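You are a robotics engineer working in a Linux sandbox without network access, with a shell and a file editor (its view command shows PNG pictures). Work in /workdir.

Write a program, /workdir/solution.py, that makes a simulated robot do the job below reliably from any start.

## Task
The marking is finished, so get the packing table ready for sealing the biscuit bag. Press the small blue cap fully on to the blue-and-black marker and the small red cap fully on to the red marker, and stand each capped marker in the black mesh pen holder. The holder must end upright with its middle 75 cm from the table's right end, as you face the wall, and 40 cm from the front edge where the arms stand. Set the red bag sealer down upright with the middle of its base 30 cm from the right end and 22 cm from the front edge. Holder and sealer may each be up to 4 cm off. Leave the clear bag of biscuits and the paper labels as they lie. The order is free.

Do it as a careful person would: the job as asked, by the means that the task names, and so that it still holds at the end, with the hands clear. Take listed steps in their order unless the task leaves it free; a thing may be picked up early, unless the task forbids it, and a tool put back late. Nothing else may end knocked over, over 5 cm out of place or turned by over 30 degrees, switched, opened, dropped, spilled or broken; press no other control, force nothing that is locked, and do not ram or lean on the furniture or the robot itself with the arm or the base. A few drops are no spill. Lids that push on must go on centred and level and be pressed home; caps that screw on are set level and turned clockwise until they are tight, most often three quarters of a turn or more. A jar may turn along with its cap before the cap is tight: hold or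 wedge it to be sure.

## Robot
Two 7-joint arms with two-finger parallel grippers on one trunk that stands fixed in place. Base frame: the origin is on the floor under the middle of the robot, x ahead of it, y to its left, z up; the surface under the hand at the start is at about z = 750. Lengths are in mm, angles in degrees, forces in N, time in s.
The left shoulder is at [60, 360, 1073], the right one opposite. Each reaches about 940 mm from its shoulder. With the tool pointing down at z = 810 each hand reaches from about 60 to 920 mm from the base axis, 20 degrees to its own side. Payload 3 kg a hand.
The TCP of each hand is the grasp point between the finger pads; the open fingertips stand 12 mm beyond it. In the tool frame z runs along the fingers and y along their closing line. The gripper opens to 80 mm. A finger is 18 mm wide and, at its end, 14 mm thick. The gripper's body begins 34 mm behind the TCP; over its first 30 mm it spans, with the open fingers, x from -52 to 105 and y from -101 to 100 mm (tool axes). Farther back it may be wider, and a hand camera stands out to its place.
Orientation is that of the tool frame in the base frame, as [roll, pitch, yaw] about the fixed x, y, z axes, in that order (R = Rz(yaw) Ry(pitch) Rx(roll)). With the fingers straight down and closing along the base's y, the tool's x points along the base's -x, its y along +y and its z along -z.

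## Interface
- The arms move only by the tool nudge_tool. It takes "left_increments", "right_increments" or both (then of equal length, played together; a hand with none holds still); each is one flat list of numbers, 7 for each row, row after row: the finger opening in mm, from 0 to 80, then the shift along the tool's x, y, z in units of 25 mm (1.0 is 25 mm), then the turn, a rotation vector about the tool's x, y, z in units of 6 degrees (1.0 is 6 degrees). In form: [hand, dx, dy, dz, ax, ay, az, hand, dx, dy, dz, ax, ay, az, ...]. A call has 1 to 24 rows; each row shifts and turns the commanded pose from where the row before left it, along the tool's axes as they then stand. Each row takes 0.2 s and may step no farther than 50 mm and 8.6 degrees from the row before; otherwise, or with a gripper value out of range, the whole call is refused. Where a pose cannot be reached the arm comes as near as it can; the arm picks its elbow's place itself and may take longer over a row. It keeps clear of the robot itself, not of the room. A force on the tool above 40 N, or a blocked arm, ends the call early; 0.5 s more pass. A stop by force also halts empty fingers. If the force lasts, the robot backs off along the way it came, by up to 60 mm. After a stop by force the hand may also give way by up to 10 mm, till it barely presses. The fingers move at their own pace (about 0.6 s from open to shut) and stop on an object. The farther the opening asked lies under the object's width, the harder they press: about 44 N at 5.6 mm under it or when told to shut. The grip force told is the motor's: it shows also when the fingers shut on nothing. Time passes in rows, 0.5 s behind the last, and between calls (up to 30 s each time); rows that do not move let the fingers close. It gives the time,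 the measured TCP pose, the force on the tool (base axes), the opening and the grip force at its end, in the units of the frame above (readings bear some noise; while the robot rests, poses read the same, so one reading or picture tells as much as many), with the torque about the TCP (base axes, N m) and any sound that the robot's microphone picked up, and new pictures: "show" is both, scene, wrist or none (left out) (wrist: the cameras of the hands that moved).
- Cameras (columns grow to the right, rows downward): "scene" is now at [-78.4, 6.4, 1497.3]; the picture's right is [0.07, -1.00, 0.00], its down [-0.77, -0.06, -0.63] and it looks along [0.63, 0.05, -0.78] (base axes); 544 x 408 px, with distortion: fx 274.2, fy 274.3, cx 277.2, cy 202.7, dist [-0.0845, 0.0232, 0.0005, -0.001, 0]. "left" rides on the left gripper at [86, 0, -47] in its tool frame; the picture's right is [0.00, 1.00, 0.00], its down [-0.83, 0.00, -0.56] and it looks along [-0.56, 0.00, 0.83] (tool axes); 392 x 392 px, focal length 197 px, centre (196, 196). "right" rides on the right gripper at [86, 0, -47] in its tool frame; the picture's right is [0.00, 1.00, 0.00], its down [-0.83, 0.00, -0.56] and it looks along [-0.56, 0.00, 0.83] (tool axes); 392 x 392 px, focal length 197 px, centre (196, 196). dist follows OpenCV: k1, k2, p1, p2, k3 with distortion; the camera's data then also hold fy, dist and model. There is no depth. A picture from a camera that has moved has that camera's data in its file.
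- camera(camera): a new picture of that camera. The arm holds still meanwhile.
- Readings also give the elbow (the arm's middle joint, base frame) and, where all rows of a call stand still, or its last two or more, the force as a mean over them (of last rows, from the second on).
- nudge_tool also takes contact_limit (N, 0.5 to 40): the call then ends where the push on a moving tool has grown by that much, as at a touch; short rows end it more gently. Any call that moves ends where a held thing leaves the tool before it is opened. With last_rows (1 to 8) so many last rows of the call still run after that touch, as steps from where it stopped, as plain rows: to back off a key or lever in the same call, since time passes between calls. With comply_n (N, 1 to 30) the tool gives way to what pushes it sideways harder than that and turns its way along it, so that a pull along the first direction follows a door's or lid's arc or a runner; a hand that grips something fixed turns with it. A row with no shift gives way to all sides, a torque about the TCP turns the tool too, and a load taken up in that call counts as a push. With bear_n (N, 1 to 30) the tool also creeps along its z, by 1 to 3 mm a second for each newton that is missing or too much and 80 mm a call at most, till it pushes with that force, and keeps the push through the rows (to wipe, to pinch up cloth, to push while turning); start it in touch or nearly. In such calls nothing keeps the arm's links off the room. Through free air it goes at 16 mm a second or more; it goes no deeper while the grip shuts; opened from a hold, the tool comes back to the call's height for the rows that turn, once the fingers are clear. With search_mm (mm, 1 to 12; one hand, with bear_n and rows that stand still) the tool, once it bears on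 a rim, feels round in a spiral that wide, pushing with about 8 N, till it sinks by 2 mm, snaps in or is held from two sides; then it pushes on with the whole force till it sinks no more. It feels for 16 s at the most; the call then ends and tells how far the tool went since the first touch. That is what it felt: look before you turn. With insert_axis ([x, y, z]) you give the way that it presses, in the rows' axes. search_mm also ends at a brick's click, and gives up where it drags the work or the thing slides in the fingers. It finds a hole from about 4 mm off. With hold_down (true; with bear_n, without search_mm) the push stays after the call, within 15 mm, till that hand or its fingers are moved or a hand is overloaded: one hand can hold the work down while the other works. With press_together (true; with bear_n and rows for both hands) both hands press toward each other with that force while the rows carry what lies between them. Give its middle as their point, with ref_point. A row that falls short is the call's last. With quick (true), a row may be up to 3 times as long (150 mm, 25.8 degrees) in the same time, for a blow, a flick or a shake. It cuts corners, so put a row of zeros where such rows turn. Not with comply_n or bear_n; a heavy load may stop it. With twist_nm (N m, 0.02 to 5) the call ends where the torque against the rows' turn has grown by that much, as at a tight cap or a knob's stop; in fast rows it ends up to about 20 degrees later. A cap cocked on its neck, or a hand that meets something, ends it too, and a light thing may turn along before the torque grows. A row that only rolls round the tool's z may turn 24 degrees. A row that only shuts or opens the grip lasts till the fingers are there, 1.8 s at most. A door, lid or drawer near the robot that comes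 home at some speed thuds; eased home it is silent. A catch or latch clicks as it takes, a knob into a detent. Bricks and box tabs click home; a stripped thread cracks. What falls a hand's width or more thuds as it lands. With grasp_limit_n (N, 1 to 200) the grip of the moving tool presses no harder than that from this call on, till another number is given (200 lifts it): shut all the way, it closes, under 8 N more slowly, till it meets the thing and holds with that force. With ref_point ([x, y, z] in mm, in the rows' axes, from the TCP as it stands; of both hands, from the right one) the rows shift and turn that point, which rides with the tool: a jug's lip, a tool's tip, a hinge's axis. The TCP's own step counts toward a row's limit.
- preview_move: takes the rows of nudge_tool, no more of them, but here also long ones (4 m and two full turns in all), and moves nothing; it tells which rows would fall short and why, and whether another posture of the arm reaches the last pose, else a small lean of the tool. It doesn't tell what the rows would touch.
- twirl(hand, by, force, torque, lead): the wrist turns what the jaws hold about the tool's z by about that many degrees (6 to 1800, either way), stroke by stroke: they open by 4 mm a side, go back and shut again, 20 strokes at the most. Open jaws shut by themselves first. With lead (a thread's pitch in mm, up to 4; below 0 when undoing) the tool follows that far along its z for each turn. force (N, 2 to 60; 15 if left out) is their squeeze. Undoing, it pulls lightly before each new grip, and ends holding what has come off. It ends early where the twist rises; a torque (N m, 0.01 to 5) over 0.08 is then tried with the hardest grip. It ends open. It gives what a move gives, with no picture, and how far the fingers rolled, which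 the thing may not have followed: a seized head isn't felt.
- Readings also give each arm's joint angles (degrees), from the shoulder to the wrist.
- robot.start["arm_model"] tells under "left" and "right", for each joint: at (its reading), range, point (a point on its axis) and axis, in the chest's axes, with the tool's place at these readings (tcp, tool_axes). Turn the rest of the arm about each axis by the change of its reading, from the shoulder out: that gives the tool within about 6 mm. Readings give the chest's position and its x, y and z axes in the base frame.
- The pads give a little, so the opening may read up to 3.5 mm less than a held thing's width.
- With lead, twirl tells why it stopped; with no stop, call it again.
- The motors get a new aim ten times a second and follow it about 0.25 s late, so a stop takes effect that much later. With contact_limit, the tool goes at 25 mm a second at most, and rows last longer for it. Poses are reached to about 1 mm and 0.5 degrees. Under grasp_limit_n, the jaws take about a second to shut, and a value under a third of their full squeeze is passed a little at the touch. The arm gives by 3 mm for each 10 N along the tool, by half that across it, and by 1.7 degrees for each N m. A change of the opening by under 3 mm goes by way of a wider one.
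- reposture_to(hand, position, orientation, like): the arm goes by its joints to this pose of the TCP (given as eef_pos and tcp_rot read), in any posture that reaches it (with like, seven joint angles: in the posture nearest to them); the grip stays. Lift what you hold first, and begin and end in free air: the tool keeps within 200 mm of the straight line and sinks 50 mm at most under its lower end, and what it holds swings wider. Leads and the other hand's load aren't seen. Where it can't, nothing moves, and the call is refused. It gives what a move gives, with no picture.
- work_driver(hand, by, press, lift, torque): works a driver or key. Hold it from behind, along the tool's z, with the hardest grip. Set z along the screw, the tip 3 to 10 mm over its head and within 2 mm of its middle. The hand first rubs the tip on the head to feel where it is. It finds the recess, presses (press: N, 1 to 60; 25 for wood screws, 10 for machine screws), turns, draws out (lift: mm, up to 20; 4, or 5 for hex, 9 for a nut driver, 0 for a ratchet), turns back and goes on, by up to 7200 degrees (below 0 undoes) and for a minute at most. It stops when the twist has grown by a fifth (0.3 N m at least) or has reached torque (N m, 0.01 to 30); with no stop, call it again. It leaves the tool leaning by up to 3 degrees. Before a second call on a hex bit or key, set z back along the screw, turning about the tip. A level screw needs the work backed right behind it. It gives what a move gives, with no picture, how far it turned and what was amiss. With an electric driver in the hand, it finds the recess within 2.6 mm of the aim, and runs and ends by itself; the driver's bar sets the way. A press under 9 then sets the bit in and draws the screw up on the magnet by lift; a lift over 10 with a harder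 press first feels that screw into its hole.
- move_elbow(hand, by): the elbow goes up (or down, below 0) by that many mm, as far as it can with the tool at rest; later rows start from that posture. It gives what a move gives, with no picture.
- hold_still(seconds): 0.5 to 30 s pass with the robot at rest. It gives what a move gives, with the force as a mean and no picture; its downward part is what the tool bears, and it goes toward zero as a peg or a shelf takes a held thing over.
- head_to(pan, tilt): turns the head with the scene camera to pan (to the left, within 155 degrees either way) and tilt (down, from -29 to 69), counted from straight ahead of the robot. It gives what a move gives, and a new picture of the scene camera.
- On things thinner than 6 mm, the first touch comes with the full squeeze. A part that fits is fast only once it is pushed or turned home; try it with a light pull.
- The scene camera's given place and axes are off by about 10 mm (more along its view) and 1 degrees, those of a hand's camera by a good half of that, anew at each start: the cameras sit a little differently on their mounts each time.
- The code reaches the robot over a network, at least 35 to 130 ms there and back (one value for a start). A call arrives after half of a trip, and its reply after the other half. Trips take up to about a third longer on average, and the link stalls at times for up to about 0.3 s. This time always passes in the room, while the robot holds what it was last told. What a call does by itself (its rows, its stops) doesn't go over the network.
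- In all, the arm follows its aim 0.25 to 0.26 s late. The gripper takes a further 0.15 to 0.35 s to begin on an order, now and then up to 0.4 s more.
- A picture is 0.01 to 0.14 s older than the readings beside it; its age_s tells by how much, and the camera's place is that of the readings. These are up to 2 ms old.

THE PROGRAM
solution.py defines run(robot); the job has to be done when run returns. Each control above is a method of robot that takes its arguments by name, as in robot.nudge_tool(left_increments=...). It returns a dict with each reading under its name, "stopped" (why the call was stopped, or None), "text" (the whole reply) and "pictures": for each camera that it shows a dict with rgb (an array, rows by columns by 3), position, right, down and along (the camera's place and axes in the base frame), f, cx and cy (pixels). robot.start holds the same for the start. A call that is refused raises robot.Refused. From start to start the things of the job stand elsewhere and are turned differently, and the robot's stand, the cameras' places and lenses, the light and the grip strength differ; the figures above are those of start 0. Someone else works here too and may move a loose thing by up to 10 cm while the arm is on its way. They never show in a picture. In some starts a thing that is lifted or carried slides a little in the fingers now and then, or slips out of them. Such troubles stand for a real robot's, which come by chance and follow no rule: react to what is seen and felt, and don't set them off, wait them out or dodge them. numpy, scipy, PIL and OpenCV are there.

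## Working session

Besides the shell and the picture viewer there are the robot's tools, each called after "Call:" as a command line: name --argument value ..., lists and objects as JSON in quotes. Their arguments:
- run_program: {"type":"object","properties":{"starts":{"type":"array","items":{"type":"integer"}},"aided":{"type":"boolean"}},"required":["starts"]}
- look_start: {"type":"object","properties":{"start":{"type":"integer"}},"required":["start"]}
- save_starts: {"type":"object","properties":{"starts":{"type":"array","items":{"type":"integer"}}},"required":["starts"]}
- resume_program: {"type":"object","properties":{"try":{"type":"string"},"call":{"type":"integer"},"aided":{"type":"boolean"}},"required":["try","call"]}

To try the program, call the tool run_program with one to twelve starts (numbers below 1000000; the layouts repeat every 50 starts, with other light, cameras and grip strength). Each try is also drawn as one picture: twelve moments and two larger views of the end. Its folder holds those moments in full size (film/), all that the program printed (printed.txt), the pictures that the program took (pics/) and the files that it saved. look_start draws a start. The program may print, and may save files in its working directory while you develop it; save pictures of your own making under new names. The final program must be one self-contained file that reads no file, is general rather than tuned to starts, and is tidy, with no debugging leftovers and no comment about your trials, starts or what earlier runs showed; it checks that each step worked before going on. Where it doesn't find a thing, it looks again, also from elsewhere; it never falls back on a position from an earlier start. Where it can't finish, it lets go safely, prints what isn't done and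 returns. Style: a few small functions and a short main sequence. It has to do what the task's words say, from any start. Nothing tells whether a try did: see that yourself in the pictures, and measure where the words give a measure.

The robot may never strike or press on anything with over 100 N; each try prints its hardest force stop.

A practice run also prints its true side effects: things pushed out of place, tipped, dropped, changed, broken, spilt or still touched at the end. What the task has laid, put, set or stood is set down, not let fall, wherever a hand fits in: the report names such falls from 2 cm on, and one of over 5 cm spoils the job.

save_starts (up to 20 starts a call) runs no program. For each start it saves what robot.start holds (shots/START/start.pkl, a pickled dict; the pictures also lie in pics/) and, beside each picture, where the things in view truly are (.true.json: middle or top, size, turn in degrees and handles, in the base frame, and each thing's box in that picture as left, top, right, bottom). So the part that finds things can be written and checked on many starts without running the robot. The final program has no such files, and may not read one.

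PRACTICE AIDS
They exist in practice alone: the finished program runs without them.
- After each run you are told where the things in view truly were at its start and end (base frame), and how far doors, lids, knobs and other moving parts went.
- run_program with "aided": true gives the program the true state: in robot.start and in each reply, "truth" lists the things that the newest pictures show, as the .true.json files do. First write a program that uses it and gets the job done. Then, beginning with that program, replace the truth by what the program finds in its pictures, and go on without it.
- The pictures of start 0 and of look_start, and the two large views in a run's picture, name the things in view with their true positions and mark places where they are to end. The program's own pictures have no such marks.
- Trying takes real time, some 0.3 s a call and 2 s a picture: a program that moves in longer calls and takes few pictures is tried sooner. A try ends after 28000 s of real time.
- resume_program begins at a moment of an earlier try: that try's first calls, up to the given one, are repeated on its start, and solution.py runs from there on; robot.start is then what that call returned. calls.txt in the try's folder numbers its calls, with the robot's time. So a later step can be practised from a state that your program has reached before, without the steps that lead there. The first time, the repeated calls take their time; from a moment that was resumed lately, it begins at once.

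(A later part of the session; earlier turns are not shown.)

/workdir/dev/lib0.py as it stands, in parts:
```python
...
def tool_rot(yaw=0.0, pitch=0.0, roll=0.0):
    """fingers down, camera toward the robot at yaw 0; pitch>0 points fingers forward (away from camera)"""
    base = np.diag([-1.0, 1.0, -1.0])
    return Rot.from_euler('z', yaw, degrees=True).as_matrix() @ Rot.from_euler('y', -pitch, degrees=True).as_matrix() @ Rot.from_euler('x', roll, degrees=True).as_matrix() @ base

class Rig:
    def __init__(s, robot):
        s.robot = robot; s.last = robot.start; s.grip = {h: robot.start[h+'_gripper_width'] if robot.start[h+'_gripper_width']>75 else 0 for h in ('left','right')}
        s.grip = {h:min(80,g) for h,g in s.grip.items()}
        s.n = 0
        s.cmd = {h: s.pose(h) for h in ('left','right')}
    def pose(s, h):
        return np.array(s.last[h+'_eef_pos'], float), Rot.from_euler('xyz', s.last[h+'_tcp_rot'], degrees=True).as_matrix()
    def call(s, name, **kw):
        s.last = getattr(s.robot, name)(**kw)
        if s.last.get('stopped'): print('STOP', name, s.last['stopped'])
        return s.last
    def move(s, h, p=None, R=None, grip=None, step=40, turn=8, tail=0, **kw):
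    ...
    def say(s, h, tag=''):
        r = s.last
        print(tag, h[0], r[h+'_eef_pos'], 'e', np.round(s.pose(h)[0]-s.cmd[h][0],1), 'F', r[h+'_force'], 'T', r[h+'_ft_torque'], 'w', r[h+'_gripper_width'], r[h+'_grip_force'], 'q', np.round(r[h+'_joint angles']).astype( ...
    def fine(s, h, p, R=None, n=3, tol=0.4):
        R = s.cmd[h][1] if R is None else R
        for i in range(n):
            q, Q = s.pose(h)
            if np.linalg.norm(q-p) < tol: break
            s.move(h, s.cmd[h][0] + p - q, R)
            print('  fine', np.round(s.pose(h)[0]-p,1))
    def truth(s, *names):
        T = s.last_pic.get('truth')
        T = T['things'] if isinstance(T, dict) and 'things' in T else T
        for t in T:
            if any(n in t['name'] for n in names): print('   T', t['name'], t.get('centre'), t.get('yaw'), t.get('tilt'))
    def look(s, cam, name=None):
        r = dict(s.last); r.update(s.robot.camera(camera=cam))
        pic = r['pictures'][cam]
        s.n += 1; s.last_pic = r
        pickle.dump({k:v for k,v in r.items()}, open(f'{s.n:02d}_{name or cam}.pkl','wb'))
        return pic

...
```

Call:
run_program --starts '[0,1,4]' --aided true

```text
start 0: the program ran to its end; ended at 69 s after 61 calls; force stops 0; side effects: none; picture: runs/009_start0/film.png
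truly, at the start (base frame, mm): mesh pen holder middle [735.0, 239.0, 796.0], turned -12.0 degrees; packing table top [740.0, 100.0, 750.0], turned -90.0 degrees; blue marker pen middle [455.0, 180.0, 755.0], turned -90.0 degrees; red marker pen middle [585.0, -150.0, 755.0], turned -90.0 degrees; bag sealer middle [777.0, -222.0, 789.0], turned 92.0 degrees; sealer arm middle [780.0, -292.0, 919.0], turned to 0.1 degrees (shut 0.0, open 70.0); blue marker cap middle [650.0, 200.0, 763.0], turned -90.0 degrees; sticky label middle [619.0, 287.0, 752.0], turned -59.0 degrees; backing paper middle [619.0, 287.0, 750.0], turned -59.0 degrees; pillow biscuit middle [590.0, 66.0, 767.0], turned 23.0 degrees; chocolate tart middle [604.0, 68.0, 756.0], turned -72.0 degrees; pillow biscuit middle [559.0, 71.0, 755.0], turned -69.0 degrees; pillow biscuit middle [577.0, 65.0, 755.0], turned 16.0 degrees; pillow biscuit middle [584.0, 44.0, 765.0], turned 32.0 degrees; pillow biscuit middle [582.0, 50.0, 755.0], turned 27.0 degrees; pillow biscuit middle [637.0, 54.0, 755.0], turned -52.0 degrees
truly, at the end (base frame, mm): mesh pen holder middle [735.0, 239.0, 796.0], turned -12.0 degrees; packing table top [740.0, 100.0, 750.0], turned -90.0 degrees; blue marker pen middle [455.0, 180.0, 755.0], turned -90.0 degrees; red marker pen middle [585.0, -150.0, 755.0], turned -90.0 degrees; bag sealer middle [777.0, -222.0, 789.0], turned 92.0 degrees; sealer arm middle [780.0, -292.0, 919.0], turned to 0.1 degrees (shut 0.0, open 70.0); sealer timer dial middle [772.0, -94.0, 780.0], turned to 77.1 degrees (shut 0.0, open 270.0); red marker cap middle [620.0, -100.0, 763.0], turned -90.0 degrees; sticky label middle [619.0, 287.0, 752.0], turned -59.0 degrees; backing paper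 middle [619.0, 287.0, 750.0], turned -59.0 degrees
truly, parts that move: sealer arm turns from 0 (shut) to 70 (open) degrees: 0.1 at the start, 0.1 to 0.1 on the way, 0.1 at the end; sealer timer dial turns from 0 (shut) to 270 (open) degrees: 77.1 at the start, 77.1 to 77.1 on the way, 77.1 at the end

start 1: the program ran to its end; ended at 58 s after 52 calls; force stops 0; side effects: none; picture: runs/009_start1/film.png
truly, at the start (base frame, mm): mesh pen holder middle [660.0, 275.0, 796.0], turned -50.0 degrees; packing table top [690.0, 50.0, 750.0], turned -90.0 degrees; blue marker pen middle [405.0, 130.0, 755.0], turned -90.0 degrees; red marker pen middle [535.0, -200.0, 755.0], turned -90.0 degrees; bag sealer middle [739.0, -351.0, 789.0], turned -82.0 degrees; sealer arm middle [729.0, -282.0, 919.0], turned to 0.1 degrees (shut 0.0, open 70.0); blue marker cap middle [600.0, 150.0, 763.0], turned -90.0 degrees; sticky label middle [570.0, 237.0, 752.0], turned -59.0 degrees; backing paper middle [570.0, 237.0, 750.0], turned -59.0 degrees; pillow biscuit middle [540.0, 16.0, 767.0], turned 23.0 degrees; red marker cap middle [570.0, -150.0, 763.0], turned -90.0 degrees; chocolate tart middle [554.0, 18.0, 756.0], turned -72.0 degrees; pillow biscuit middle [509.0, 21.0, 755.0], turned -69.0 degrees; pillow biscuit middle [527.0, 15.0, 755.0], turned 16.0 degrees; pillow biscuit middle [587.0, 4.0, 755.0], turned -52.0 degrees; pillow biscuit middle [534.0, -6.0, 765.0], turned 32.0 degrees
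truly, at the end (base frame, mm): mesh pen holder middle [660.0, 275.0, 796.0], turned -50.0 degrees; packing table top [690.0, 50.0, 750.0], turned -90.0 degrees; blue marker pen middle [405.0, 130.0, 755.0], turned -90.0 degrees; red marker pen middle [535.0, -200.0, 755.0], turned -90.0 degrees; bag sealer middle [739.0, -351.0, 789.0], turned -82.0 degrees; blue marker cap middle [600.0, 150.0, 763.0], turned -90.0 degrees; sticky label middle [570.0, 237.0, 752.0], turned -59.0 degrees; backing paper middle [570.0, 237.0, 750.0], turned -59.0 degrees; pillow biscuit middle [540.0, 16.0, 767.0], turned 23.0 degrees; pillow biscuit middle [509.0, 21.0, 755.0], turned -69.0 degrees; chocolate tart middle [554.0, 18.0, 756.0], turned -72.0 degrees; pillow biscuit middle [527.0, 15.0, 755.0], turned 16.0 degrees; pillow biscuit middle [534.0, -6.0, 765.0], turned 32.0 degrees; pillow biscuit middle [532.0, 0.0, 755.0], turned 27.0 degrees; pillow biscuit middle [587.0, 4.0, 755.0], turned -52.0 degrees; pillow biscuit middle [572.0, -5.0, 755.0], turned -2.0 degrees
truly, parts that move: sealer arm turns from 0 (shut) to 70 (open) degrees: 0.1 at the start, 0.1 to 0.1 on the way, 0.1 at the end

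start 4: the program ran to its end; ended at 61 s after 52 calls; force stops 0; side effects: none; picture: runs/009_start4/film.png
truly, at the start (base frame, mm): mesh pen holder middle [702.0, 353.0, 796.0], turned 106.0 degrees; packing table top [690.0, 50.0, 750.0], turned -90.0 degrees; blue marker pen middle [405.0, 130.0, 755.0], turned -90.0 degrees; red marker pen middle [535.0, -200.0, 755.0], turned -90.0 degrees; bag sealer middle [748.0, -262.0, 789.0], turned -79.0 degrees; sealer arm middle [735.0, -193.0, 919.0], turned to 0.1 degrees (shut 0.0, open 70.0); red marker cap middle [570.0, -150.0, 763.0], turned -90.0 degrees; sticky label middle [570.0, 237.0, 752.0], turned -59.0 degrees; backing paper middle [570.0, 237.0, 750.0], turned -59.0 degrees; blue marker cap middle [600.0, 150.0, 763.0], turned -90.0 degrees; chocolate tart middle [560.0, -32.0, 766.0], turned -33.0 degrees; pillow biscuit middle [544.0, -56.0, 755.0], turned -102.0 degrees; pillow biscuit middle [569.0, -39.0, 755.0], turned -11.0 degrees; pillow biscuit middle [549.0, -36.0, 755.0], turned -68.0 degrees; pillow biscuit middle [584.0, -20.0, 755.0], turned -60.0 degrees; biscuit bag middle [607.0, 1.0, 755.0]
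truly, at the end (base frame, mm): mesh pen holder middle [702.0, 353.0, 796.0], turned 106.0 degrees; packing table top [690.0, 50.0, 750.0], turned -90.0 degrees; blue marker pen middle [405.0, 130.0, 755.0], turned -90.0 degrees; red marker pen middle [535.0, -200.0, 755.0], turned -90.0 degrees; bag sealer middle [748.0, -262.0, 789.0], turned -79.0 degrees; blue marker cap middle [600.0, 150.0, 763.0], turned -90.0 degrees; sticky label middle [570.0, 237.0, 752.0], turned -59.0 degrees; backing paper middle [570.0, 237.0, 750.0], turned -59.0 degrees; pillow biscuit middle [540.0, 16.0, 767.0], turned 23.0 degrees; pillow biscuit middle [509.0, 21.0, 755.0], turned -69.0 degrees; chocolate tart middle [554.0, 18.0, 756.0], turned -72.0 degrees; pillow biscuit middle [527.0, 15.0, 755.0], turned 16.0 degrees; pillow biscuit middle [534.0, -6.0, 765.0], turned 32.0 degrees; pillow biscuit middle [532.0, 0.0, 755.0], turned 27.0 degrees; pillow biscuit middle [587.0, 4.0, 755.0], turned -52.0 degrees; pillow biscuit middle [572.0, -5.0, 755.0], turned -2.0 degrees
truly, parts that move: sealer arm turns from 0 (shut) to 70 (open) degrees: 0.1 at the start, 0.1 to 0.1 on the way, 0.1 at the end
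```

```bash
cd /workdir; cat > dev/calfit.py <<'E'
import pickle,glob,numpy as np,cv2
from scipy.spatial.transform import Rotation as Rot
from scipy.optimize import least_squares
np.set_printoptions(precision=2,suppress=True,linewidth=150)
A=np.radians(34.2)
RN=np.array([[0,1,0],[-np.cos(A),0,-np.sin(A)],[-np.sin(A),0,np.cos(A)]]).T
PN=np.array([85.7,0,-47.6])
def cam(d,h,x):
    R=Rot.from_euler('xyz',d[h+'_tcp_rot'],degrees=True).as_matrix(); p=np.array(d[h+'_eef_pos'])
    return p+R@(PN+RN@x[:3]), R@RN@Rot.from_rotvec(np.radians(x[3:6])).as_matrix()
def proj(c,P,f=197.1):
    q=(np.atleast_2d(P)-c[0])@c[1]; return q[:,:2]/q[:,2:]*f+195.5
def fit(run,h,free_f):
    obs=[]
    for f in sorted(glob.glob(f'runs/{run}/*_{h}.pkl')):
        d=pickle.load(open(f,'rb')); im=d['pictures'][h]['rgb'].astype(float)
        for t in d['truth']:
            if 'cap' in t['name'] and 'box' in t:
                b=t['box']; c=np.array(t['centre'],float); c[2]=763.5
                if min(b)<3 or max(b)>388: continue
                x0,y0,x1,y1=max(b[0]-2,0),max(b[1]-2,0),b[2]+3,b[3]+3
                g=im[y0:y1,x0:x1,1]; lo=np.percentile(g,8); hi=np.percentile(np.r_[g[0],g[-1],g[:,0],g[:,-1]],30)
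                if np.r_[g[0],g[-1],g[:,0],g[:,-1]].min()<0.55*hi: continue
                w=np.clip((0.8*hi-g)/(0.8*hi-max(lo,0.35*hi)),0,1)
                yy,xx=np.mgrid[y0:y0+g.shape[0],x0:x0+g.shape[1]]
                obs.append((d,c,np.array([(w*xx).sum(),(w*yy).sum()])/w.sum()))
    a=np.linspace(0,2*np.pi,24,endpoint=False); cyl=np.array([[5*np.cos(t),5*np.sin(t),z] for t in a for z in(-13.5,13.5)])
    def res(x):
        r=[]
        for d,c,uv in obs:
            m=cv2.moments(cv2.convexHull((proj(cam(d,h,x),c+cyl,197.1+(x[6] if free_f else 0))-uv).astype(np.float32)))
            r+=[m['m10']/m['m00'],m['m01']/m['m00']]
        return np.array(r)
    s=least_squares(res,np.zeros(7)+.01,loss='soft_l1',f_scale=.3,diff_step=None,x_scale=1,jac=lambda x:np.array([(res(x+e*.05)-res(x-e*.05))/.1 for e in np.eye(7)]).T)
    return s.x,len(obs),np.sqrt(np.mean(res(s.x)**2))
if __name__=='__main__':
  out={}
  for run in ['009_start0','009_start1','009_start4']:
    for h in ['left','right']:
        for ff in (0,1):
            x,n,e=fit(run,h,ff); print(run,h,x,n,round(e,2))
            out[run,h,ff]=x
  pickle.dump(out,open('tmp/cal.pkl','wb'))
E
python3 dev/calfit.py
```

```text
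009_start0 left [0.01 0.01 0.01 0.01 0.01 0.01 0.01] 0 nan
009_start0 left [0.01 0.01 0.01 0.01 0.01 0.01 0.01] 0 nan
009_start0 right [0.01 0.01 0.01 0.01 0.01 0.01 0.01] 0 nan
009_start0 right [0.01 0.01 0.01 0.01 0.01 0.01 0.01] 0 nan
009_start1 left [0.01 0.01 0.01 0.01 0.01 0.01 0.01] 0 nan
009_start1 left [0.01 0.01 0.01 0.01 0.01 0.01 0.01] 0 nan
009_start1 right [0.01 0.01 0.01 0.01 0.01 0.01 0.01] 0 nan
009_start1 right [0.01 0.01 0.01 0.01 0.01 0.01 0.01] 0 nan
009_start4 left [0.01 0.01 0.01 0.01 0.01 0.01 0.01] 0 nan
009_start4 left [0.01 0.01 0.01 0.01 0.01 0.01 0.01] 0 nan
009_start4 right [0.01 0.01 0.01 0.01 0.01 0.01 0.01] 0 nan
009_start4 right [0.01 0.01 0.01 0.01 0.01 0.01 0.01] 0 nan
numpy/_core/fromnumeric.py:3860: RuntimeWarning: Mean of empty slice.
  return _methods._mean(a, axis=axis, dtype=dtype,
numpy/_core/_methods.py:144: RuntimeWarning: invalid value encountered in scalar divide
  ret = ret.dtype.type(ret / rcount)
```

```bash
cd /workdir; python3 - <<'E'
s=open('dev/calfit.py').read()
a=s.index("        for t in d['truth']:"); b=s.index("    a=np.linspace")
s=s[:a]+'''        o={'009_start0':[400,-570],'009_start1':[350,-620],'009_start4':[350,-620]}[run]
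        L=np.log(im+4); 
        for c,ch in (([o[0]+250,o[1]+770,763.5],2),([o[0]+220,o[1]+470,763.5],0)):
            c=np.array(c,float); cm=cam(d,h,np.zeros(6))
            if (c-cm[0])@cm[1][:,2]<30: continue
            uv=proj(cm,c)[0]
            k=cv2.GaussianBlur(L[...,ch]-L[...,1],(0,0),.8); k-=np.median(k)
            n,lab,st,ce=cv2.connectedComponentsWithStats((k>.35).astype(np.uint8))
            if n<2: continue
            i=1+np.argmin(np.linalg.norm(ce[1:]-uv,axis=1))
            if np.linalg.norm(ce[i]-uv)>25 or st[i,4]<10 or st[i,4]>1500: continue
            b=[st[i,0],st[i,1],st[i,0]+st[i,2],st[i,1]+st[i,3]]
            if min(b)<5 or max(b)>386: continue
            x0,y0,x1,y1=b[0]-4,b[1]-4,b[2]+4,b[3]+4
            g=im[y0:y1,x0:x1,1]; lo=np.percentile(g,8); hi=np.percentile(np.r_[g[0],g[-1],g[:,0],g[:,-1]],30)
            if np.r_[g[0],g[-1],g[:,0],g[:,-1]].min()<0.55*hi: continue
            w=np.clip((0.75*hi-g)/(0.75*hi-max(lo,0.4*hi)),0,1)
            yy,xx=np.mgrid[y0:y0+g.shape[0],x0:x0+g.shape[1]]
            obs.append((d,c,np.array([(w*xx).sum(),(w*yy).sum()])/w.sum()))
'''+s[b:]
open('dev/calfit.py','w').write(s)
E
python3 dev/calfit.py
```

```text
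009_start0 left [-1.02  6.   -3.4   0.08 -0.43  0.26  0.01] 13 0.2
009_start0 left [-1.01  6.   -3.45  0.08 -0.43  0.26  0.04] 13 0.2
009_start0 right [-1.24 -2.96  7.64 -0.64  0.2   0.03  0.01] 11 0.25
009_start0 right [-1.44 -3.41 10.1  -0.75  0.23  0.03 -1.83] 11 0.23
009_start1 left [ 0.01  2.88 22.81  0.12  0.17 -0.07  0.01] 12 0.18
009_start1 left [ 0.04  2.95 23.63  0.13  0.17 -0.08 -0.91] 12 0.17
009_start1 right [  5.83  -0.46 -11.62   0.67  -0.2   -0.26   0.01] 12 0.14
009_start1 right [  5.64  -0.43 -10.72   0.68  -0.16  -0.26  -0.81] 12 0.13
009_start4 left [ -1.32   1.38 -14.77   0.08  -0.59  -0.47   0.01] 15 0.18
009_start4 left [ -1.34   1.39 -14.65   0.09  -0.59  -0.46  -0.11] 15 0.18
009_start4 right [  4.5   -1.78 -10.78   0.27   0.63  -0.54   0.01] 12 0.15
009_start4 right [  4.58  -1.79 -11.22   0.27   0.61  -0.54   0.42] 12 0.15
```

```bash
cd /workdir; cat > dev/padfit.py <<'E'
import sys; sys.path.insert(0,'dev')
from calfit import *
cal=pickle.load(open('tmp/cal.pkl','rb'))
tiles=[]
for run,h in [('009_start1','left'),('009_start4','left')]:
    for f in sorted(glob.glob(f'runs/{run}/*_{h}.pkl'))[4:7]:
        d=pickle.load(open(f,'rb')); w=d[h+'_gripper_width']; x=cal[run,h,0]
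        if w<5: continue
        c=(PN+RN@x[:3], RN@Rot.from_rotvec(np.radians(x[3:6])).as_matrix())
        uv=proj(c,[0,-w/2-4,2])[0]; x0,y0=int(uv[0]-45),int(uv[1]-45)
        im=d['pictures'][h]['rgb'][y0:y0+90,x0:x0+90]
        im=cv2.resize((255*(im/255.)**.6).astype(np.uint8),None,fx=8,fy=8,interpolation=cv2.INTER_CUBIC)
        for P in [(a,-w/2-b,z) for a in(-9,9) for b in (0,10) for z in (12,-8)]:
            p=(proj(c,P)[0]-[x0,y0]+.5)*8; cv2.circle(im,tuple(p.astype(int)),3,(255,0,0) if P[0]>0 else (0,255,0),-1)
        cv2.putText(im,f'{x0},{y0} w{w}',(5,20),0,.7,(255,255,0),2)
        tiles.append(im)
cv2.imwrite('tmp/a.png',np.vstack([np.hstack(tiles[:2]),np.hstack(tiles[2:])])[...,::-1])
E
python3 dev/padfit.py
```

```text
(no output)
```

View /workdir/tmp/a.png

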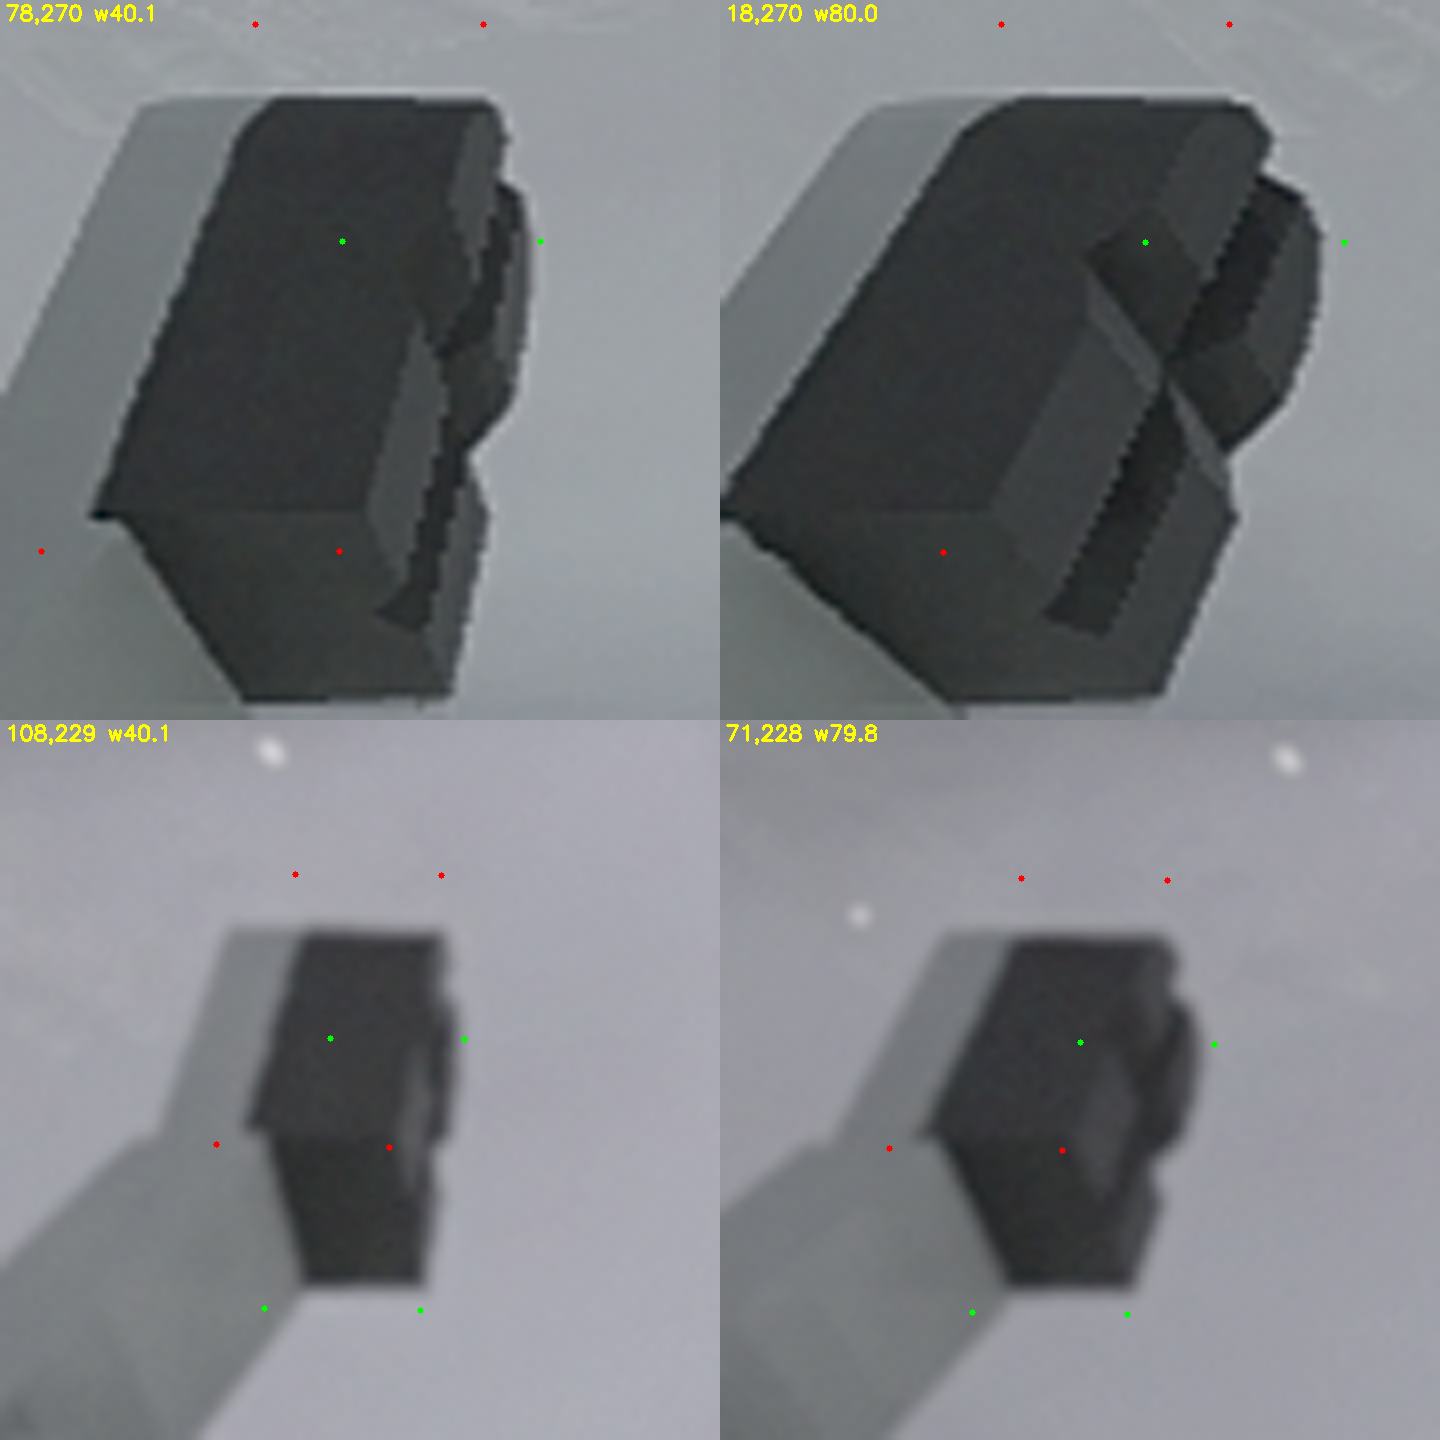

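```bash
cd /workdir; cat > dev/sealgeo.py <<'E'
import sys; sys.path.insert(0,'dev')
from calfit import *
cal=pickle.load(open('tmp/cal.pkl','rb')); x=cal['009_start0','right',0]
fs=[sorted(glob.glob('runs/005_start0/*_right.pkl'))[3]]+sorted(glob.glob('runs/009_start0/*_right.pkl'))[-4:]+sorted(glob.glob('runs/008_start0/*_right.pkl'))[:1]
yaw=np.radians(92.2); S=Rot.from_euler('z',yaw).as_matrix(); O=np.array([777,-222,750.])
# ortho rectification on a plane of the sealer frame
def rect(f,axis,val,r0,r1,sc=3):
    d=pickle.load(open(f,'rb')); im=d['pictures']['right']['rgb']; c=cam(d,'right',x)
    a,b=np.meshgrid(np.arange(r0[0],r0[1],1/sc),np.arange(r1[1],r1[0],-1/sc))
    P=np.stack([a,np.full_like(a,val),b] if axis=='y' else [a,b,np.full_like(a,val)],-1)
    uv=proj(c,P.reshape(-1,3)@S.T+O).reshape(*a.shape,2).astype(np.float32)
    o=cv2.remap((255*(im/255.)**.6).astype(np.uint8),uv[...,0],uv[...,1],cv2.INTER_CUBIC)
    for t in range(-140,300,20):
        if r0[0]<t<r0[1]:
            u=int((t-r0[0])*sc); cv2.line(o,(u,0),(u,8),(255,255,0),1); cv2.putText(o,str(t),(u-12,22),0,.4,(255,255,0),1)
            for t2 in range(-140,300,20):
                if r1[0]<t2<r1[1]: cv2.circle(o,(u,int((r1[1]-t2)*sc)),1,(0,255,255),-1)
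        if r1[0]<t<r1[1]:
            v=int((r1[1]-t)*sc); cv2.putText(o,str(t),(2,v+4),0,.4,(255,255,0),1)
    print(f, S.T@(c[0]-O))
    return o
if __name__=='__main__':
  t1=rect(fs[0],'y',35.5,(-140,150),(-10,110)); t2=rect(fs[2],'y',14,(-140,150),(50,290))
  t3=rect(fs[4],'z',60,(-140,150),(-60,60)); t4=rect(fs[3],'y',14,(-140,150),(50,290))
  cv2.imwrite('tmp/a.png',np.hstack([np.vstack([t1,t2]),np.vstack([t3,t4])])[...,::-1])
E
python3 dev/sealgeo.py
```

```text
runs/005_start0/10_right.pkl [  7.2  201.39  40.34]
runs/009_start0/26_right.pkl [-67.37 285.39 172.35]
runs/009_start0/28_right.pkl [-94.2  157.86 420.91]
runs/009_start0/27_right.pkl [-81.81 272.   325.11]
```

View /workdir/tmp/a.png

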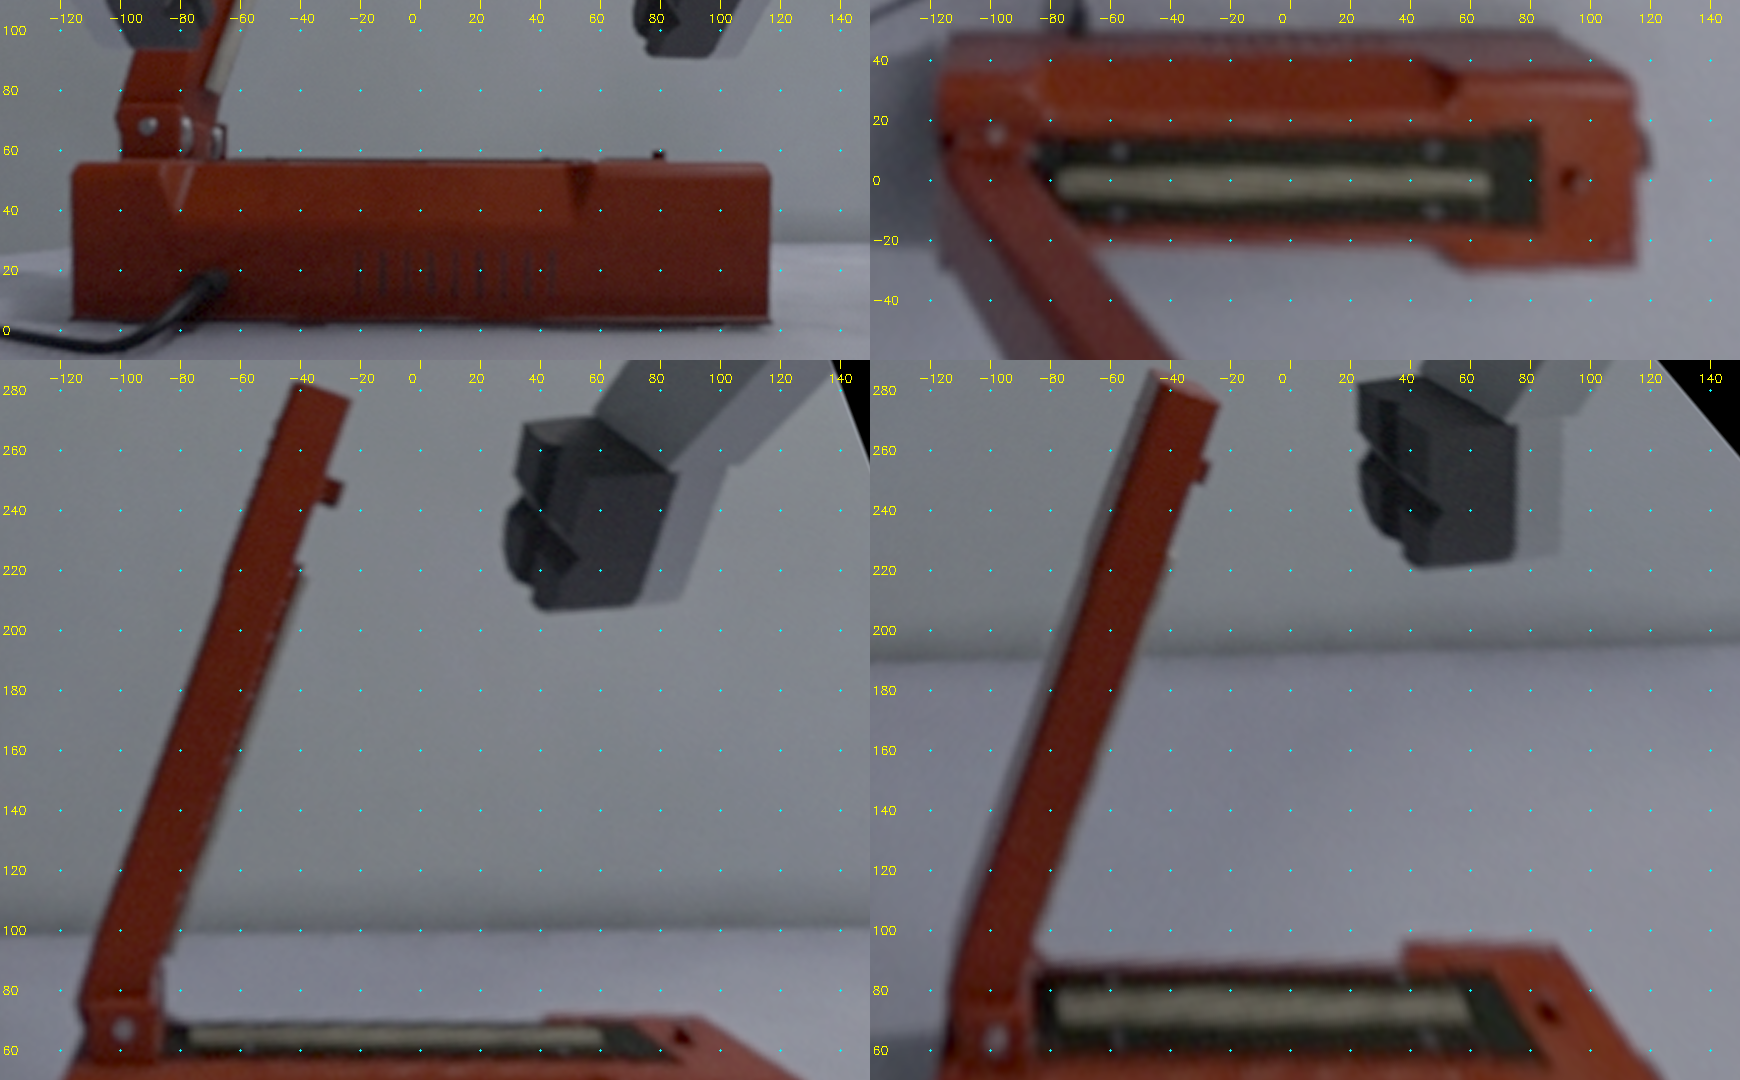

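```bash
cd /workdir
cat > dev/e6.py <<'E'
def run(robot):
    g = Rig(robot)
    c=np.array([777,-222,750.]); S=Rot.from_euler('z',92.2,degrees=True).as_matrix()
    def rep(tag):
        g.call('hold_still',seconds=1); g.say('right',tag); g.look('scene'); g.truth('sealer')
    R=tool_rot(92.2); p=c+S@[-36,0,266]
    g.move('right', p+[0,0,90], R, grip=70); g.look('right'); g.move('right', p, step=10); g.move('right',grip=0,tail=3); rep('shut')
    g.move('right', p+[0,0,15], step=4); rep('up15')
    g.move('right', p+[0,0,35], step=4); rep('up35')
    g.move('right', p+[0,-60,35], step=10); rep('side')
    g.move('right', p+[0,-60,0], step=3); rep('down')
    g.move('right', grip=70, tail=3); g.move('right', p+[0,-60,90]); rep('off')
    t=[t for t in g.last_pic['truth'] if t['name']=='bag sealer'][0]
    c=np.array(t['centre'])-[0,0,39]; S=Rot.from_euler('z',t['yaw'],degrees=True).as_matrix()
    R=tool_rot(t['yaw'],-12); p=c+S@[10,0,30]
    g.move('right', c+S@[100,0,350], R, grip=80); g.move('right', p-R[:,2]*40, R); g.fine('right',p-R[:,2]*40); g.move('right', g.cmd['right'][0]+R[:,2]*40, step=2, contact_limit=4); rep('at')
    g.move('right',grip=0,tail=3); rep('shut')
    g.move('right', p+[0,0,25], step=4); rep('up25')
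E
cat dev/lib0.py dev/e6.py > solution.py
```

```text
(no output)
```

Call:
run_program --starts '[0]' --aided true

```text
start 0: the program ran to its end; ended at 46 s after 36 calls; force stops 0; side effects: sealer is still touched; sealer arm is still touched; picture: runs/010_start0/film.png
truly, at the start (base frame, mm): mesh pen holder middle [735.0, 239.0, 796.0], turned -12.0 degrees; packing table top [740.0, 100.0, 750.0], turned -90.0 degrees; blue marker pen middle [455.0, 180.0, 755.0], turned -90.0 degrees; red marker pen middle [585.0, -150.0, 755.0], turned -90.0 degrees; bag sealer middle [777.0, -222.0, 789.0], turned 92.0 degrees; sealer arm middle [780.0, -292.0, 919.0], turned to 0.1 degrees (shut 0.0, open 70.0); blue marker cap middle [650.0, 200.0, 763.0], turned -90.0 degrees; sticky label middle [619.0, 287.0, 752.0], turned -59.0 degrees; backing paper middle [619.0, 287.0, 750.0], turned -59.0 degrees; pillow biscuit middle [590.0, 66.0, 767.0], turned 23.0 degrees; chocolate tart middle [604.0, 68.0, 756.0], turned -72.0 degrees; pillow biscuit middle [559.0, 71.0, 755.0], turned -69.0 degrees; pillow biscuit middle [577.0, 65.0, 755.0], turned 16.0 degrees; pillow biscuit middle [584.0, 44.0, 765.0], turned 32.0 degrees; pillow biscuit middle [582.0, 50.0, 755.0], turned 27.0 degrees; pillow biscuit middle [637.0, 54.0, 755.0], turned -52.0 degrees
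truly, at the end (base frame, mm): mesh pen holder middle [735.0, 239.0, 796.0], turned -12.0 degrees; packing table top [740.0, 100.0, 750.0], turned -90.0 degrees; blue marker pen middle [455.0, 180.0, 755.0], turned -90.0 degrees; red marker pen middle [585.0, -150.0, 755.0], turned -90.0 degrees; bag sealer middle [780.0, -300.0, 789.0], turned 93.0 degrees; sealer switch pin middle [775.0, -206.0, 808.0], slid to -0.0 (shut 0.0, open 5.0); sealer timer dial middle [773.0, -172.0, 780.0], turned to 77.1 degrees (shut 0.0, open 270.0); sealer arm middle [785.0, -370.0, 920.0], turned to -0.0 degrees (shut 0.0, open 70.0); red marker cap middle [620.0, -100.0, 763.0], turned -90.0 degrees; blue marker cap middle [650.0, 200.0, 763.0], turned -90.0 degrees; pillow biscuit middle [594.0, -6.0, 755.0], turned -102.0 degrees; sticky label middle [619.0, 287.0, 752.0], turned -59.0 degrees; backing paper middle [619.0, 287.0, 750.0], turned -59.0 degrees; chocolate tart middle [610.0, 18.0, 766.0], turned -33.0 degrees; pillow biscuit middle [634.0, 30.0, 755.0], turned -60.0 degrees; biscuit bag middle [657.0, 51.0, 755.0]
truly, parts that move: sealer arm turns from 0 (shut) to 70 (open) degrees: 0.1 at the start, -0 to 0.1 on the way, -0 at the end; sealer timer dial turns from 0 (shut) to 270 (open) degrees: 77.1 at the start, 77.1 to 77.1 on the way, 77.1 at the end; sealer switch pin slides from 0 (shut) to 5 (open) mm: -0 at the start, -0 to -0 on the way, -0 at the end
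e [-0.7  0.3 -0.8] F [-0.6, -0.2, -9.1] T [-0.29, -0.04, -0.02] w 36.9 43.8 q [ -1  35  12  75  -7  71 -80]
   T bag sealer [777.0, -222.0, 804.0] 92.0 0
   T sealer arm [780.0, -292.0, 934.0] None None
   T sealer timer dial [772.0, -94.0, 794.0] None None
up35 r [778.6, -258.3, 1049.5] e [ 0.2 -0.3 -1.5] F [-0.5, -0.1, -9.1] T [-0.31, -0.01, -0.01] w 36.9 44.1 q [  0  35  12  72  -7  74 -80]
   T bag sealer [778.0, -223.0, 823.0] 92.0 0
   T sealer arm [780.0, -293.0, 954.0] None None
   T sealer timer dial [773.0, -95.0, 813.0] None None
side r [778.0, -318.4, 1050.2] e [-0.4 -0.4 -0.8] F [-0.2, -0.5, -7.9] T [-0.28, 0.02, 0.02] w 36.9 44.2 q [ -5  33  11  75  -6  73 -86]
   T bag sealer [777.0, -283.0, 824.0] 92.0 0
   T sealer arm [780.0, -353.0, 954.0] None None
   T sealer timer dial [772.0, -155.0, 814.0] None None
down r [778.9, -318.1, 1016.1] e [ 0.5 -0.1  0.1] F [-1.2, 0.8, -9.3] T [-0.19, 0.04, 0.03] w 36.9 43.9 q [ -5  34  11  78  -7  68 -85]
   T bag sealer [778.0, -283.0, 790.0] 92.0 0
   T sealer arm [781.0, -353.0, 920.0] None None
   T sealer timer dial [772.0, -155.0, 780.0] None None
off r [778.4, -317.4, 1107.1] e [0.  0.6 1.1] F [0.0, -0.5, 0.4] T [0.0, -0.03, 0.0] w 69.7 0.1 q [ -4  33  12  67  -6  81 -86]
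   T bag sealer [778.0, -283.0, 789.0] 92.0 0
   T sealer arm [781.0, -354.0, 920.0] None None
   T sealer timer dial [773.0, -155.0, 780.0] None None
  fine [ 0.1 -1.8 -1.1]
  fine [-1.2 -1.6 -0.9]
  fine [-0.3 -0.2  1.1]
STOP nudge_tool stopped in row 14 (right hand): the force on the tool changed by as much as was asked; the commanded pose now lies on the row's line, as far along as the tool got
at r [777.9, -270.3, 799.5] e [0.  0.1 0.1] F [-0.8, -0.6, -0.5] T [-0.02, 0.02, -0.02] w 79.7 0.4 q [  5  52   6  79 -22  52 -69]
   T bag sealer [775.0, -300.0, 789.0] 94.0 0
   T sealer timer dial [766.0, -172.0, 780.0] None None
   T sealer arm [780.0, -370.0, 920.0] None None
shut r [778.2, -269.3, 807.3] e [0.3 1.1 7.9] F [-6.2, -1.0, 14.2] T [0.08, 0.25, -0.02] w 59.7 39.9 q [  4  52   7  79 -22  52 -70]
   T bag sealer [780.0, -300.0, 789.0] 93.0 0
   T sealer timer dial [773.0, -172.0, 780.0] None None
   T sealer arm [785.0, -370.0, 920.0] None None
up25 r [778.1, -269.2, 811.1] e [0.4 3.8 6.1] F [-2.5, 4.5, 8.2] T [0.06, -0.05, 0.08] w 55.6 38.5 q [  4  51   7  80 -21  52 -70]
   T bag sealer [780.0, -300.0, 789.0] 93.0 0
   T sealer timer dial [773.0, -172.0, 780.0] None None
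   T sealer arm [785.0, -370.0, 920.0] None None
```

```bash
cd /workdir; head -c 1400 runs/010_start0/printed.txt
```

```text
shut r [777.9, -257.9, 1015.3] e [-0.5  0.1 -0.7] F [1.4, -0.2, 0.2] T [0.01, -0.05, 0.01] w 36.9 44.0 q [ -1  36  12  76  -8  69 -80]
   T bag sealer [777.0, -222.0, 789.0] 92.0 0
   T sealer arm [779.0, -292.0, 920.0] None None
   T sealer timer dial [772.0, -94.0, 780.0] None None
up15 r [777.7, -257.7, 1030.2] e [-0.7  0.3 -0.8] F [-0.6, -0.2, -9.1] T [-0.29, -0.04, -0.02] w 36.9 43.8 q [ -1  35  12  75  -7  71 -80]
   T bag sealer [777.0, -222.0, 804.0] 92.0 0
   T sealer arm [780.0, -292.0, 934.0] None None
   T sealer timer dial [772.0, -94.0, 794.0] None None
up35 r [778.6, -258.3, 1049.5] e [ 0.2 -0.3 -1.5] F [-0.5, -0.1, -9.1] T [-0.31, -0.01, -0.01] w 36.9 44.1 q [  0  35  12  72  -7  74 -80]
   T bag sealer [778.0, -223.0, 823.0] 92.0 0
   T sealer arm [780.0, -293.0, 954.0] None None
   T sealer timer dial [773.0, -95.0, 813.0] None None
side r [778.0, -318.4, 1050.2] e [-0.4 -0.4 -0.8] F [-0.2, -0.5, -7.9] T [-0.28, 0.02, 0.02] w 36.9 44.2 q [ -5  33  11  75  -6  73 -86]
   T bag sealer [777.0, -283.0, 824.0] 92.0 0
   T sealer arm [780.0, -353.0, 954.0] None None
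   T sealer timer dial [772.0, -155.0, 814.0] None None
down r [778.9, -318.1, 1016.1] e [ 0.5 -0.1  0.1] F [-1.2, 0.8, -9.3] T [-0.19, 0.04, 0.03] w 36.9 43.9 q [ -5  34  11  78  -7  68 -85]
   T bag sealer [778.0, -283.0, 790.0] 92.0 0
   T sealer arm [781.0, -353.0, 920.0] None None
   T sealer timer 
```

```bash
cd /workdir
cat > dev/e7.py <<'E'
def run(robot):
    g = Rig(robot)
    def short(r): return [l for l in r['text'].split('\n') if not l.startswith(('left_','right_','chest','head'))]
    r=robot.preview_move(right_increments=[80,4,10,5,0,0,10]); print(r['text'], list(r.keys()))
    r=robot.preview_move(right_increments=[80,-14,10,5,0,0,10]); print(r['text'])
    r=g.call('reposture_to',hand='left',position=[450,400,950],orientation=[180,0,180],like=[0,0,0,140,0,40,0]); print(short(r)); g.cmd['left']=(np.array([450,400,950.]),tool_rot(0)); g.say('left')
    P=np.array([520,400,775.]); g.move('left',P,grip=30)
    for tail in (0,2):
      e=[]
      for i in range(6):
        P=P+[3*(-1)**i,2,0]; g.move('left',P,tail=tail); e.append(np.round(g.pose('left')[0]-P,1).tolist())
      print(tail,e)
    r=g.call('hold_still',seconds=2); print(np.round(g.pose('left')[0]-P,1), r['left_mean force'])
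    e=[]
    for i in range(5):
        g.move('left',P,tail=1); e.append(np.round(g.pose('left')[0]-P,1).tolist())
    print('zero',e)
    for step in (0.5,1,2):
        g.move('left',[520,400,766]); t=g.last['clock']
        r=g.move('left',[520,400,756],step=step,contact_limit=3); print(step, r['clock']-t, short(r)[2:]); g.say('left')
    g.move('left',[520,400,766]); r=g.move('left',tail=6,bear_n=3); print(short(r)); g.say('left')
    g.move('left',[520,400,800]); g.say('left')
E
cat dev/lib0.py dev/e7.py > solution.py
```

```text
(no output)
```

Call:
run_program --starts '[0]'

```text
start 0: the program ran to its end; ended at 34 s after 31 calls; force stops 0; side effects: none; picture: runs/011_start0/film.png
truly, at the start (base frame, mm): mesh pen holder middle [735.0, 239.0, 796.0], turned -12.0 degrees; packing table top [740.0, 100.0, 750.0], turned -90.0 degrees; blue marker pen middle [455.0, 180.0, 755.0], turned -90.0 degrees; red marker pen middle [585.0, -150.0, 755.0], turned -90.0 degrees; bag sealer middle [777.0, -222.0, 789.0], turned 92.0 degrees; sealer arm middle [780.0, -292.0, 919.0], turned to 0.1 degrees (shut 0.0, open 70.0); blue marker cap middle [650.0, 200.0, 763.0], turned -90.0 degrees; sticky label middle [619.0, 287.0, 752.0], turned -59.0 degrees; backing paper middle [619.0, 287.0, 750.0], turned -59.0 degrees; pillow biscuit middle [590.0, 66.0, 767.0], turned 23.0 degrees; chocolate tart middle [604.0, 68.0, 756.0], turned -72.0 degrees; pillow biscuit middle [559.0, 71.0, 755.0], turned -69.0 degrees; pillow biscuit middle [577.0, 65.0, 755.0], turned 16.0 degrees; pillow biscuit middle [584.0, 44.0, 765.0], turned 32.0 degrees; pillow biscuit middle [582.0, 50.0, 755.0], turned 27.0 degrees; pillow biscuit middle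 [637.0, 54.0, 755.0], turned -52.0 degrees
truly, at the end (base frame, mm): mesh pen holder middle [735.0, 239.0, 796.0], turned -12.0 degrees; packing table top [740.0, 100.0, 750.0], turned -90.0 degrees; blue marker pen middle [455.0, 180.0, 755.0], turned -90.0 degrees; red marker pen middle [585.0, -150.0, 755.0], turned -90.0 degrees; bag sealer middle [777.0, -222.0, 789.0], turned 92.0 degrees; sticky label middle [619.0, 287.0, 752.0], turned -59.0 degrees; backing paper middle [619.0, 287.0, 750.0], turned -59.0 degrees; blue marker cap middle [650.0, 200.0, 763.0], turned -90.0 degrees; sealer arm middle [780.0, -292.0, 919.0], turned to 0.1 degrees (shut 0.0, open 70.0); pillow biscuit middle [559.0, 71.0, 755.0], turned -69.0 degrees; pillow biscuit middle [577.0, 65.0, 755.0], turned 16.0 degrees; pillow biscuit middle [590.0, 66.0, 767.0], turned 23.0 degrees; chocolate tart middle [604.0, 68.0, 756.0], turned -72.0 degrees; pillow biscuit middle [582.0, 50.0, 755.0], turned 27.0 degrees; pillow biscuit middle [584.0, 44.0, 765.0], turned 32.0 degrees; pillow biscuit middle [637.0, 54.0, 755.0], turned -52.0 degrees
truly, parts that move: sealer arm turns from 0 (shut) to 70 (open) degrees: 0.1 at the start, 0.1 to 0.1 on the way, 0.1 at the end
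', 'every row is in reach', 'pictures']
right hand would fall short: row 1 (row 1: the arm is stretched; short by 242.0 mm and 33.0 degrees; no clear posture reaches the last pose from here)
['clock: 2.1']
 l [449.5, 400.3, 950.2] e [-0.5  0.3  0.2] F [0.1, 0.2, 0.3] T [-0.02, 0.0, 0.03] w 79.9 0.0 q [-15 -16   9 156   4  40  -9]
0 [[0.5, 0.5, -2.0], [0.4, 0.6, -0.8], [-0.3, 0.8, -0.7], [0.0, -0.1, -0.7], [-0.5, -1.3, -1.2], [0.1, -1.0, -0.9]]
2 [[0.0, -0.7, -1.1], [0.0, -0.3, -0.9], [-0.1, -0.3, 0.2], [-0.4, -0.1, -0.7], [0.1, -0.5, -0.7], [-0.5, -0.1, 0.0]]
[-0.5 -0.1  0. ] [0.0, -0.09, 0.08]
zero [[-0.5, -0.1, 0.0], [-0.5, -0.1, 0.0], [-0.5, -0.1, 0.0], [-0.5, -0.1, 0.0], [-0.5, -0.1, 0.0]]
STOP nudge_tool stopped in row 9 (left hand): the force on the tool changed by as much as was asked; the commanded pose now lies on the row's line, as far along as the tool got
0.5 2.3000000000000007 ["stopped in row 9 (left hand): the force on the tool changed by as much as was asked; the commanded pose now lies on the row's line, as far along as the tool got"]
 l [519.8, 400.0, 762.4] e [0. 0. 0.] F [-0.1, -0.4, -0.5] T [0.0, -0.01, 0.0] w 30.3 0.0 q [-12  25   5 142 -10  13   2]
STOP nudge_tool stopped in row 7 (left hand): the force on the tool changed by as much as was asked; the commanded pose now lies on the row's line, as far along as the tool got
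1 1.8999999999999986 ["stopped in row 7 (left hand): the force on the tool changed by as much as was asked; the commanded pose now lies on the row's line, as far along as the tool got"]
 l [519.9, 399.7, 762.3] e [0. 0. 0.] F [0.5, -0.2, -0.9] T [-0.01, -0.05, 0.01] w 30.3 0.1 q [-12  25   5 142 -10  13   2]
STOP nudge_tool stopped in row 4 (left hand): the force on the tool changed by as much as was asked; the commanded pose now lies on the row's line, as far along as the tool got
2 1.3999999999999986 ["stopped in row 4 (left hand): the force on the tool changed by as much as was asked; the commanded pose now lies on the row's line, as far along as the tool got"]
 l [519.8, 399.9, 762.4] e [0. 0. 0.] F [-0.1, 0.6, 0.3] T [0.0, -0.01, -0.02] w 30.3 0.1 q [-12  25   5 142 -10  13   2]
['clock: 33.1', "left joints allow a turn about the tool's z of: [250.0, -170.0]"]
 l [520.3, 400.7, 762.4] e [ 0.3  0.7 -3.6] F [-0.5, 1.1, 2.5] T [-0.04, 0.03, 0.01] w 30.2 0.0 q [-12  25   5 142 -10  13   2]
 l [519.7, 401.3, 794.6] e [-0.3  1.3 -5.4] F [0.4, -0.7, -0.8] T [0.0, 0.0, -0.01] w 30.3 0.0 q [-13  19   7 144  -8  17   1]
```

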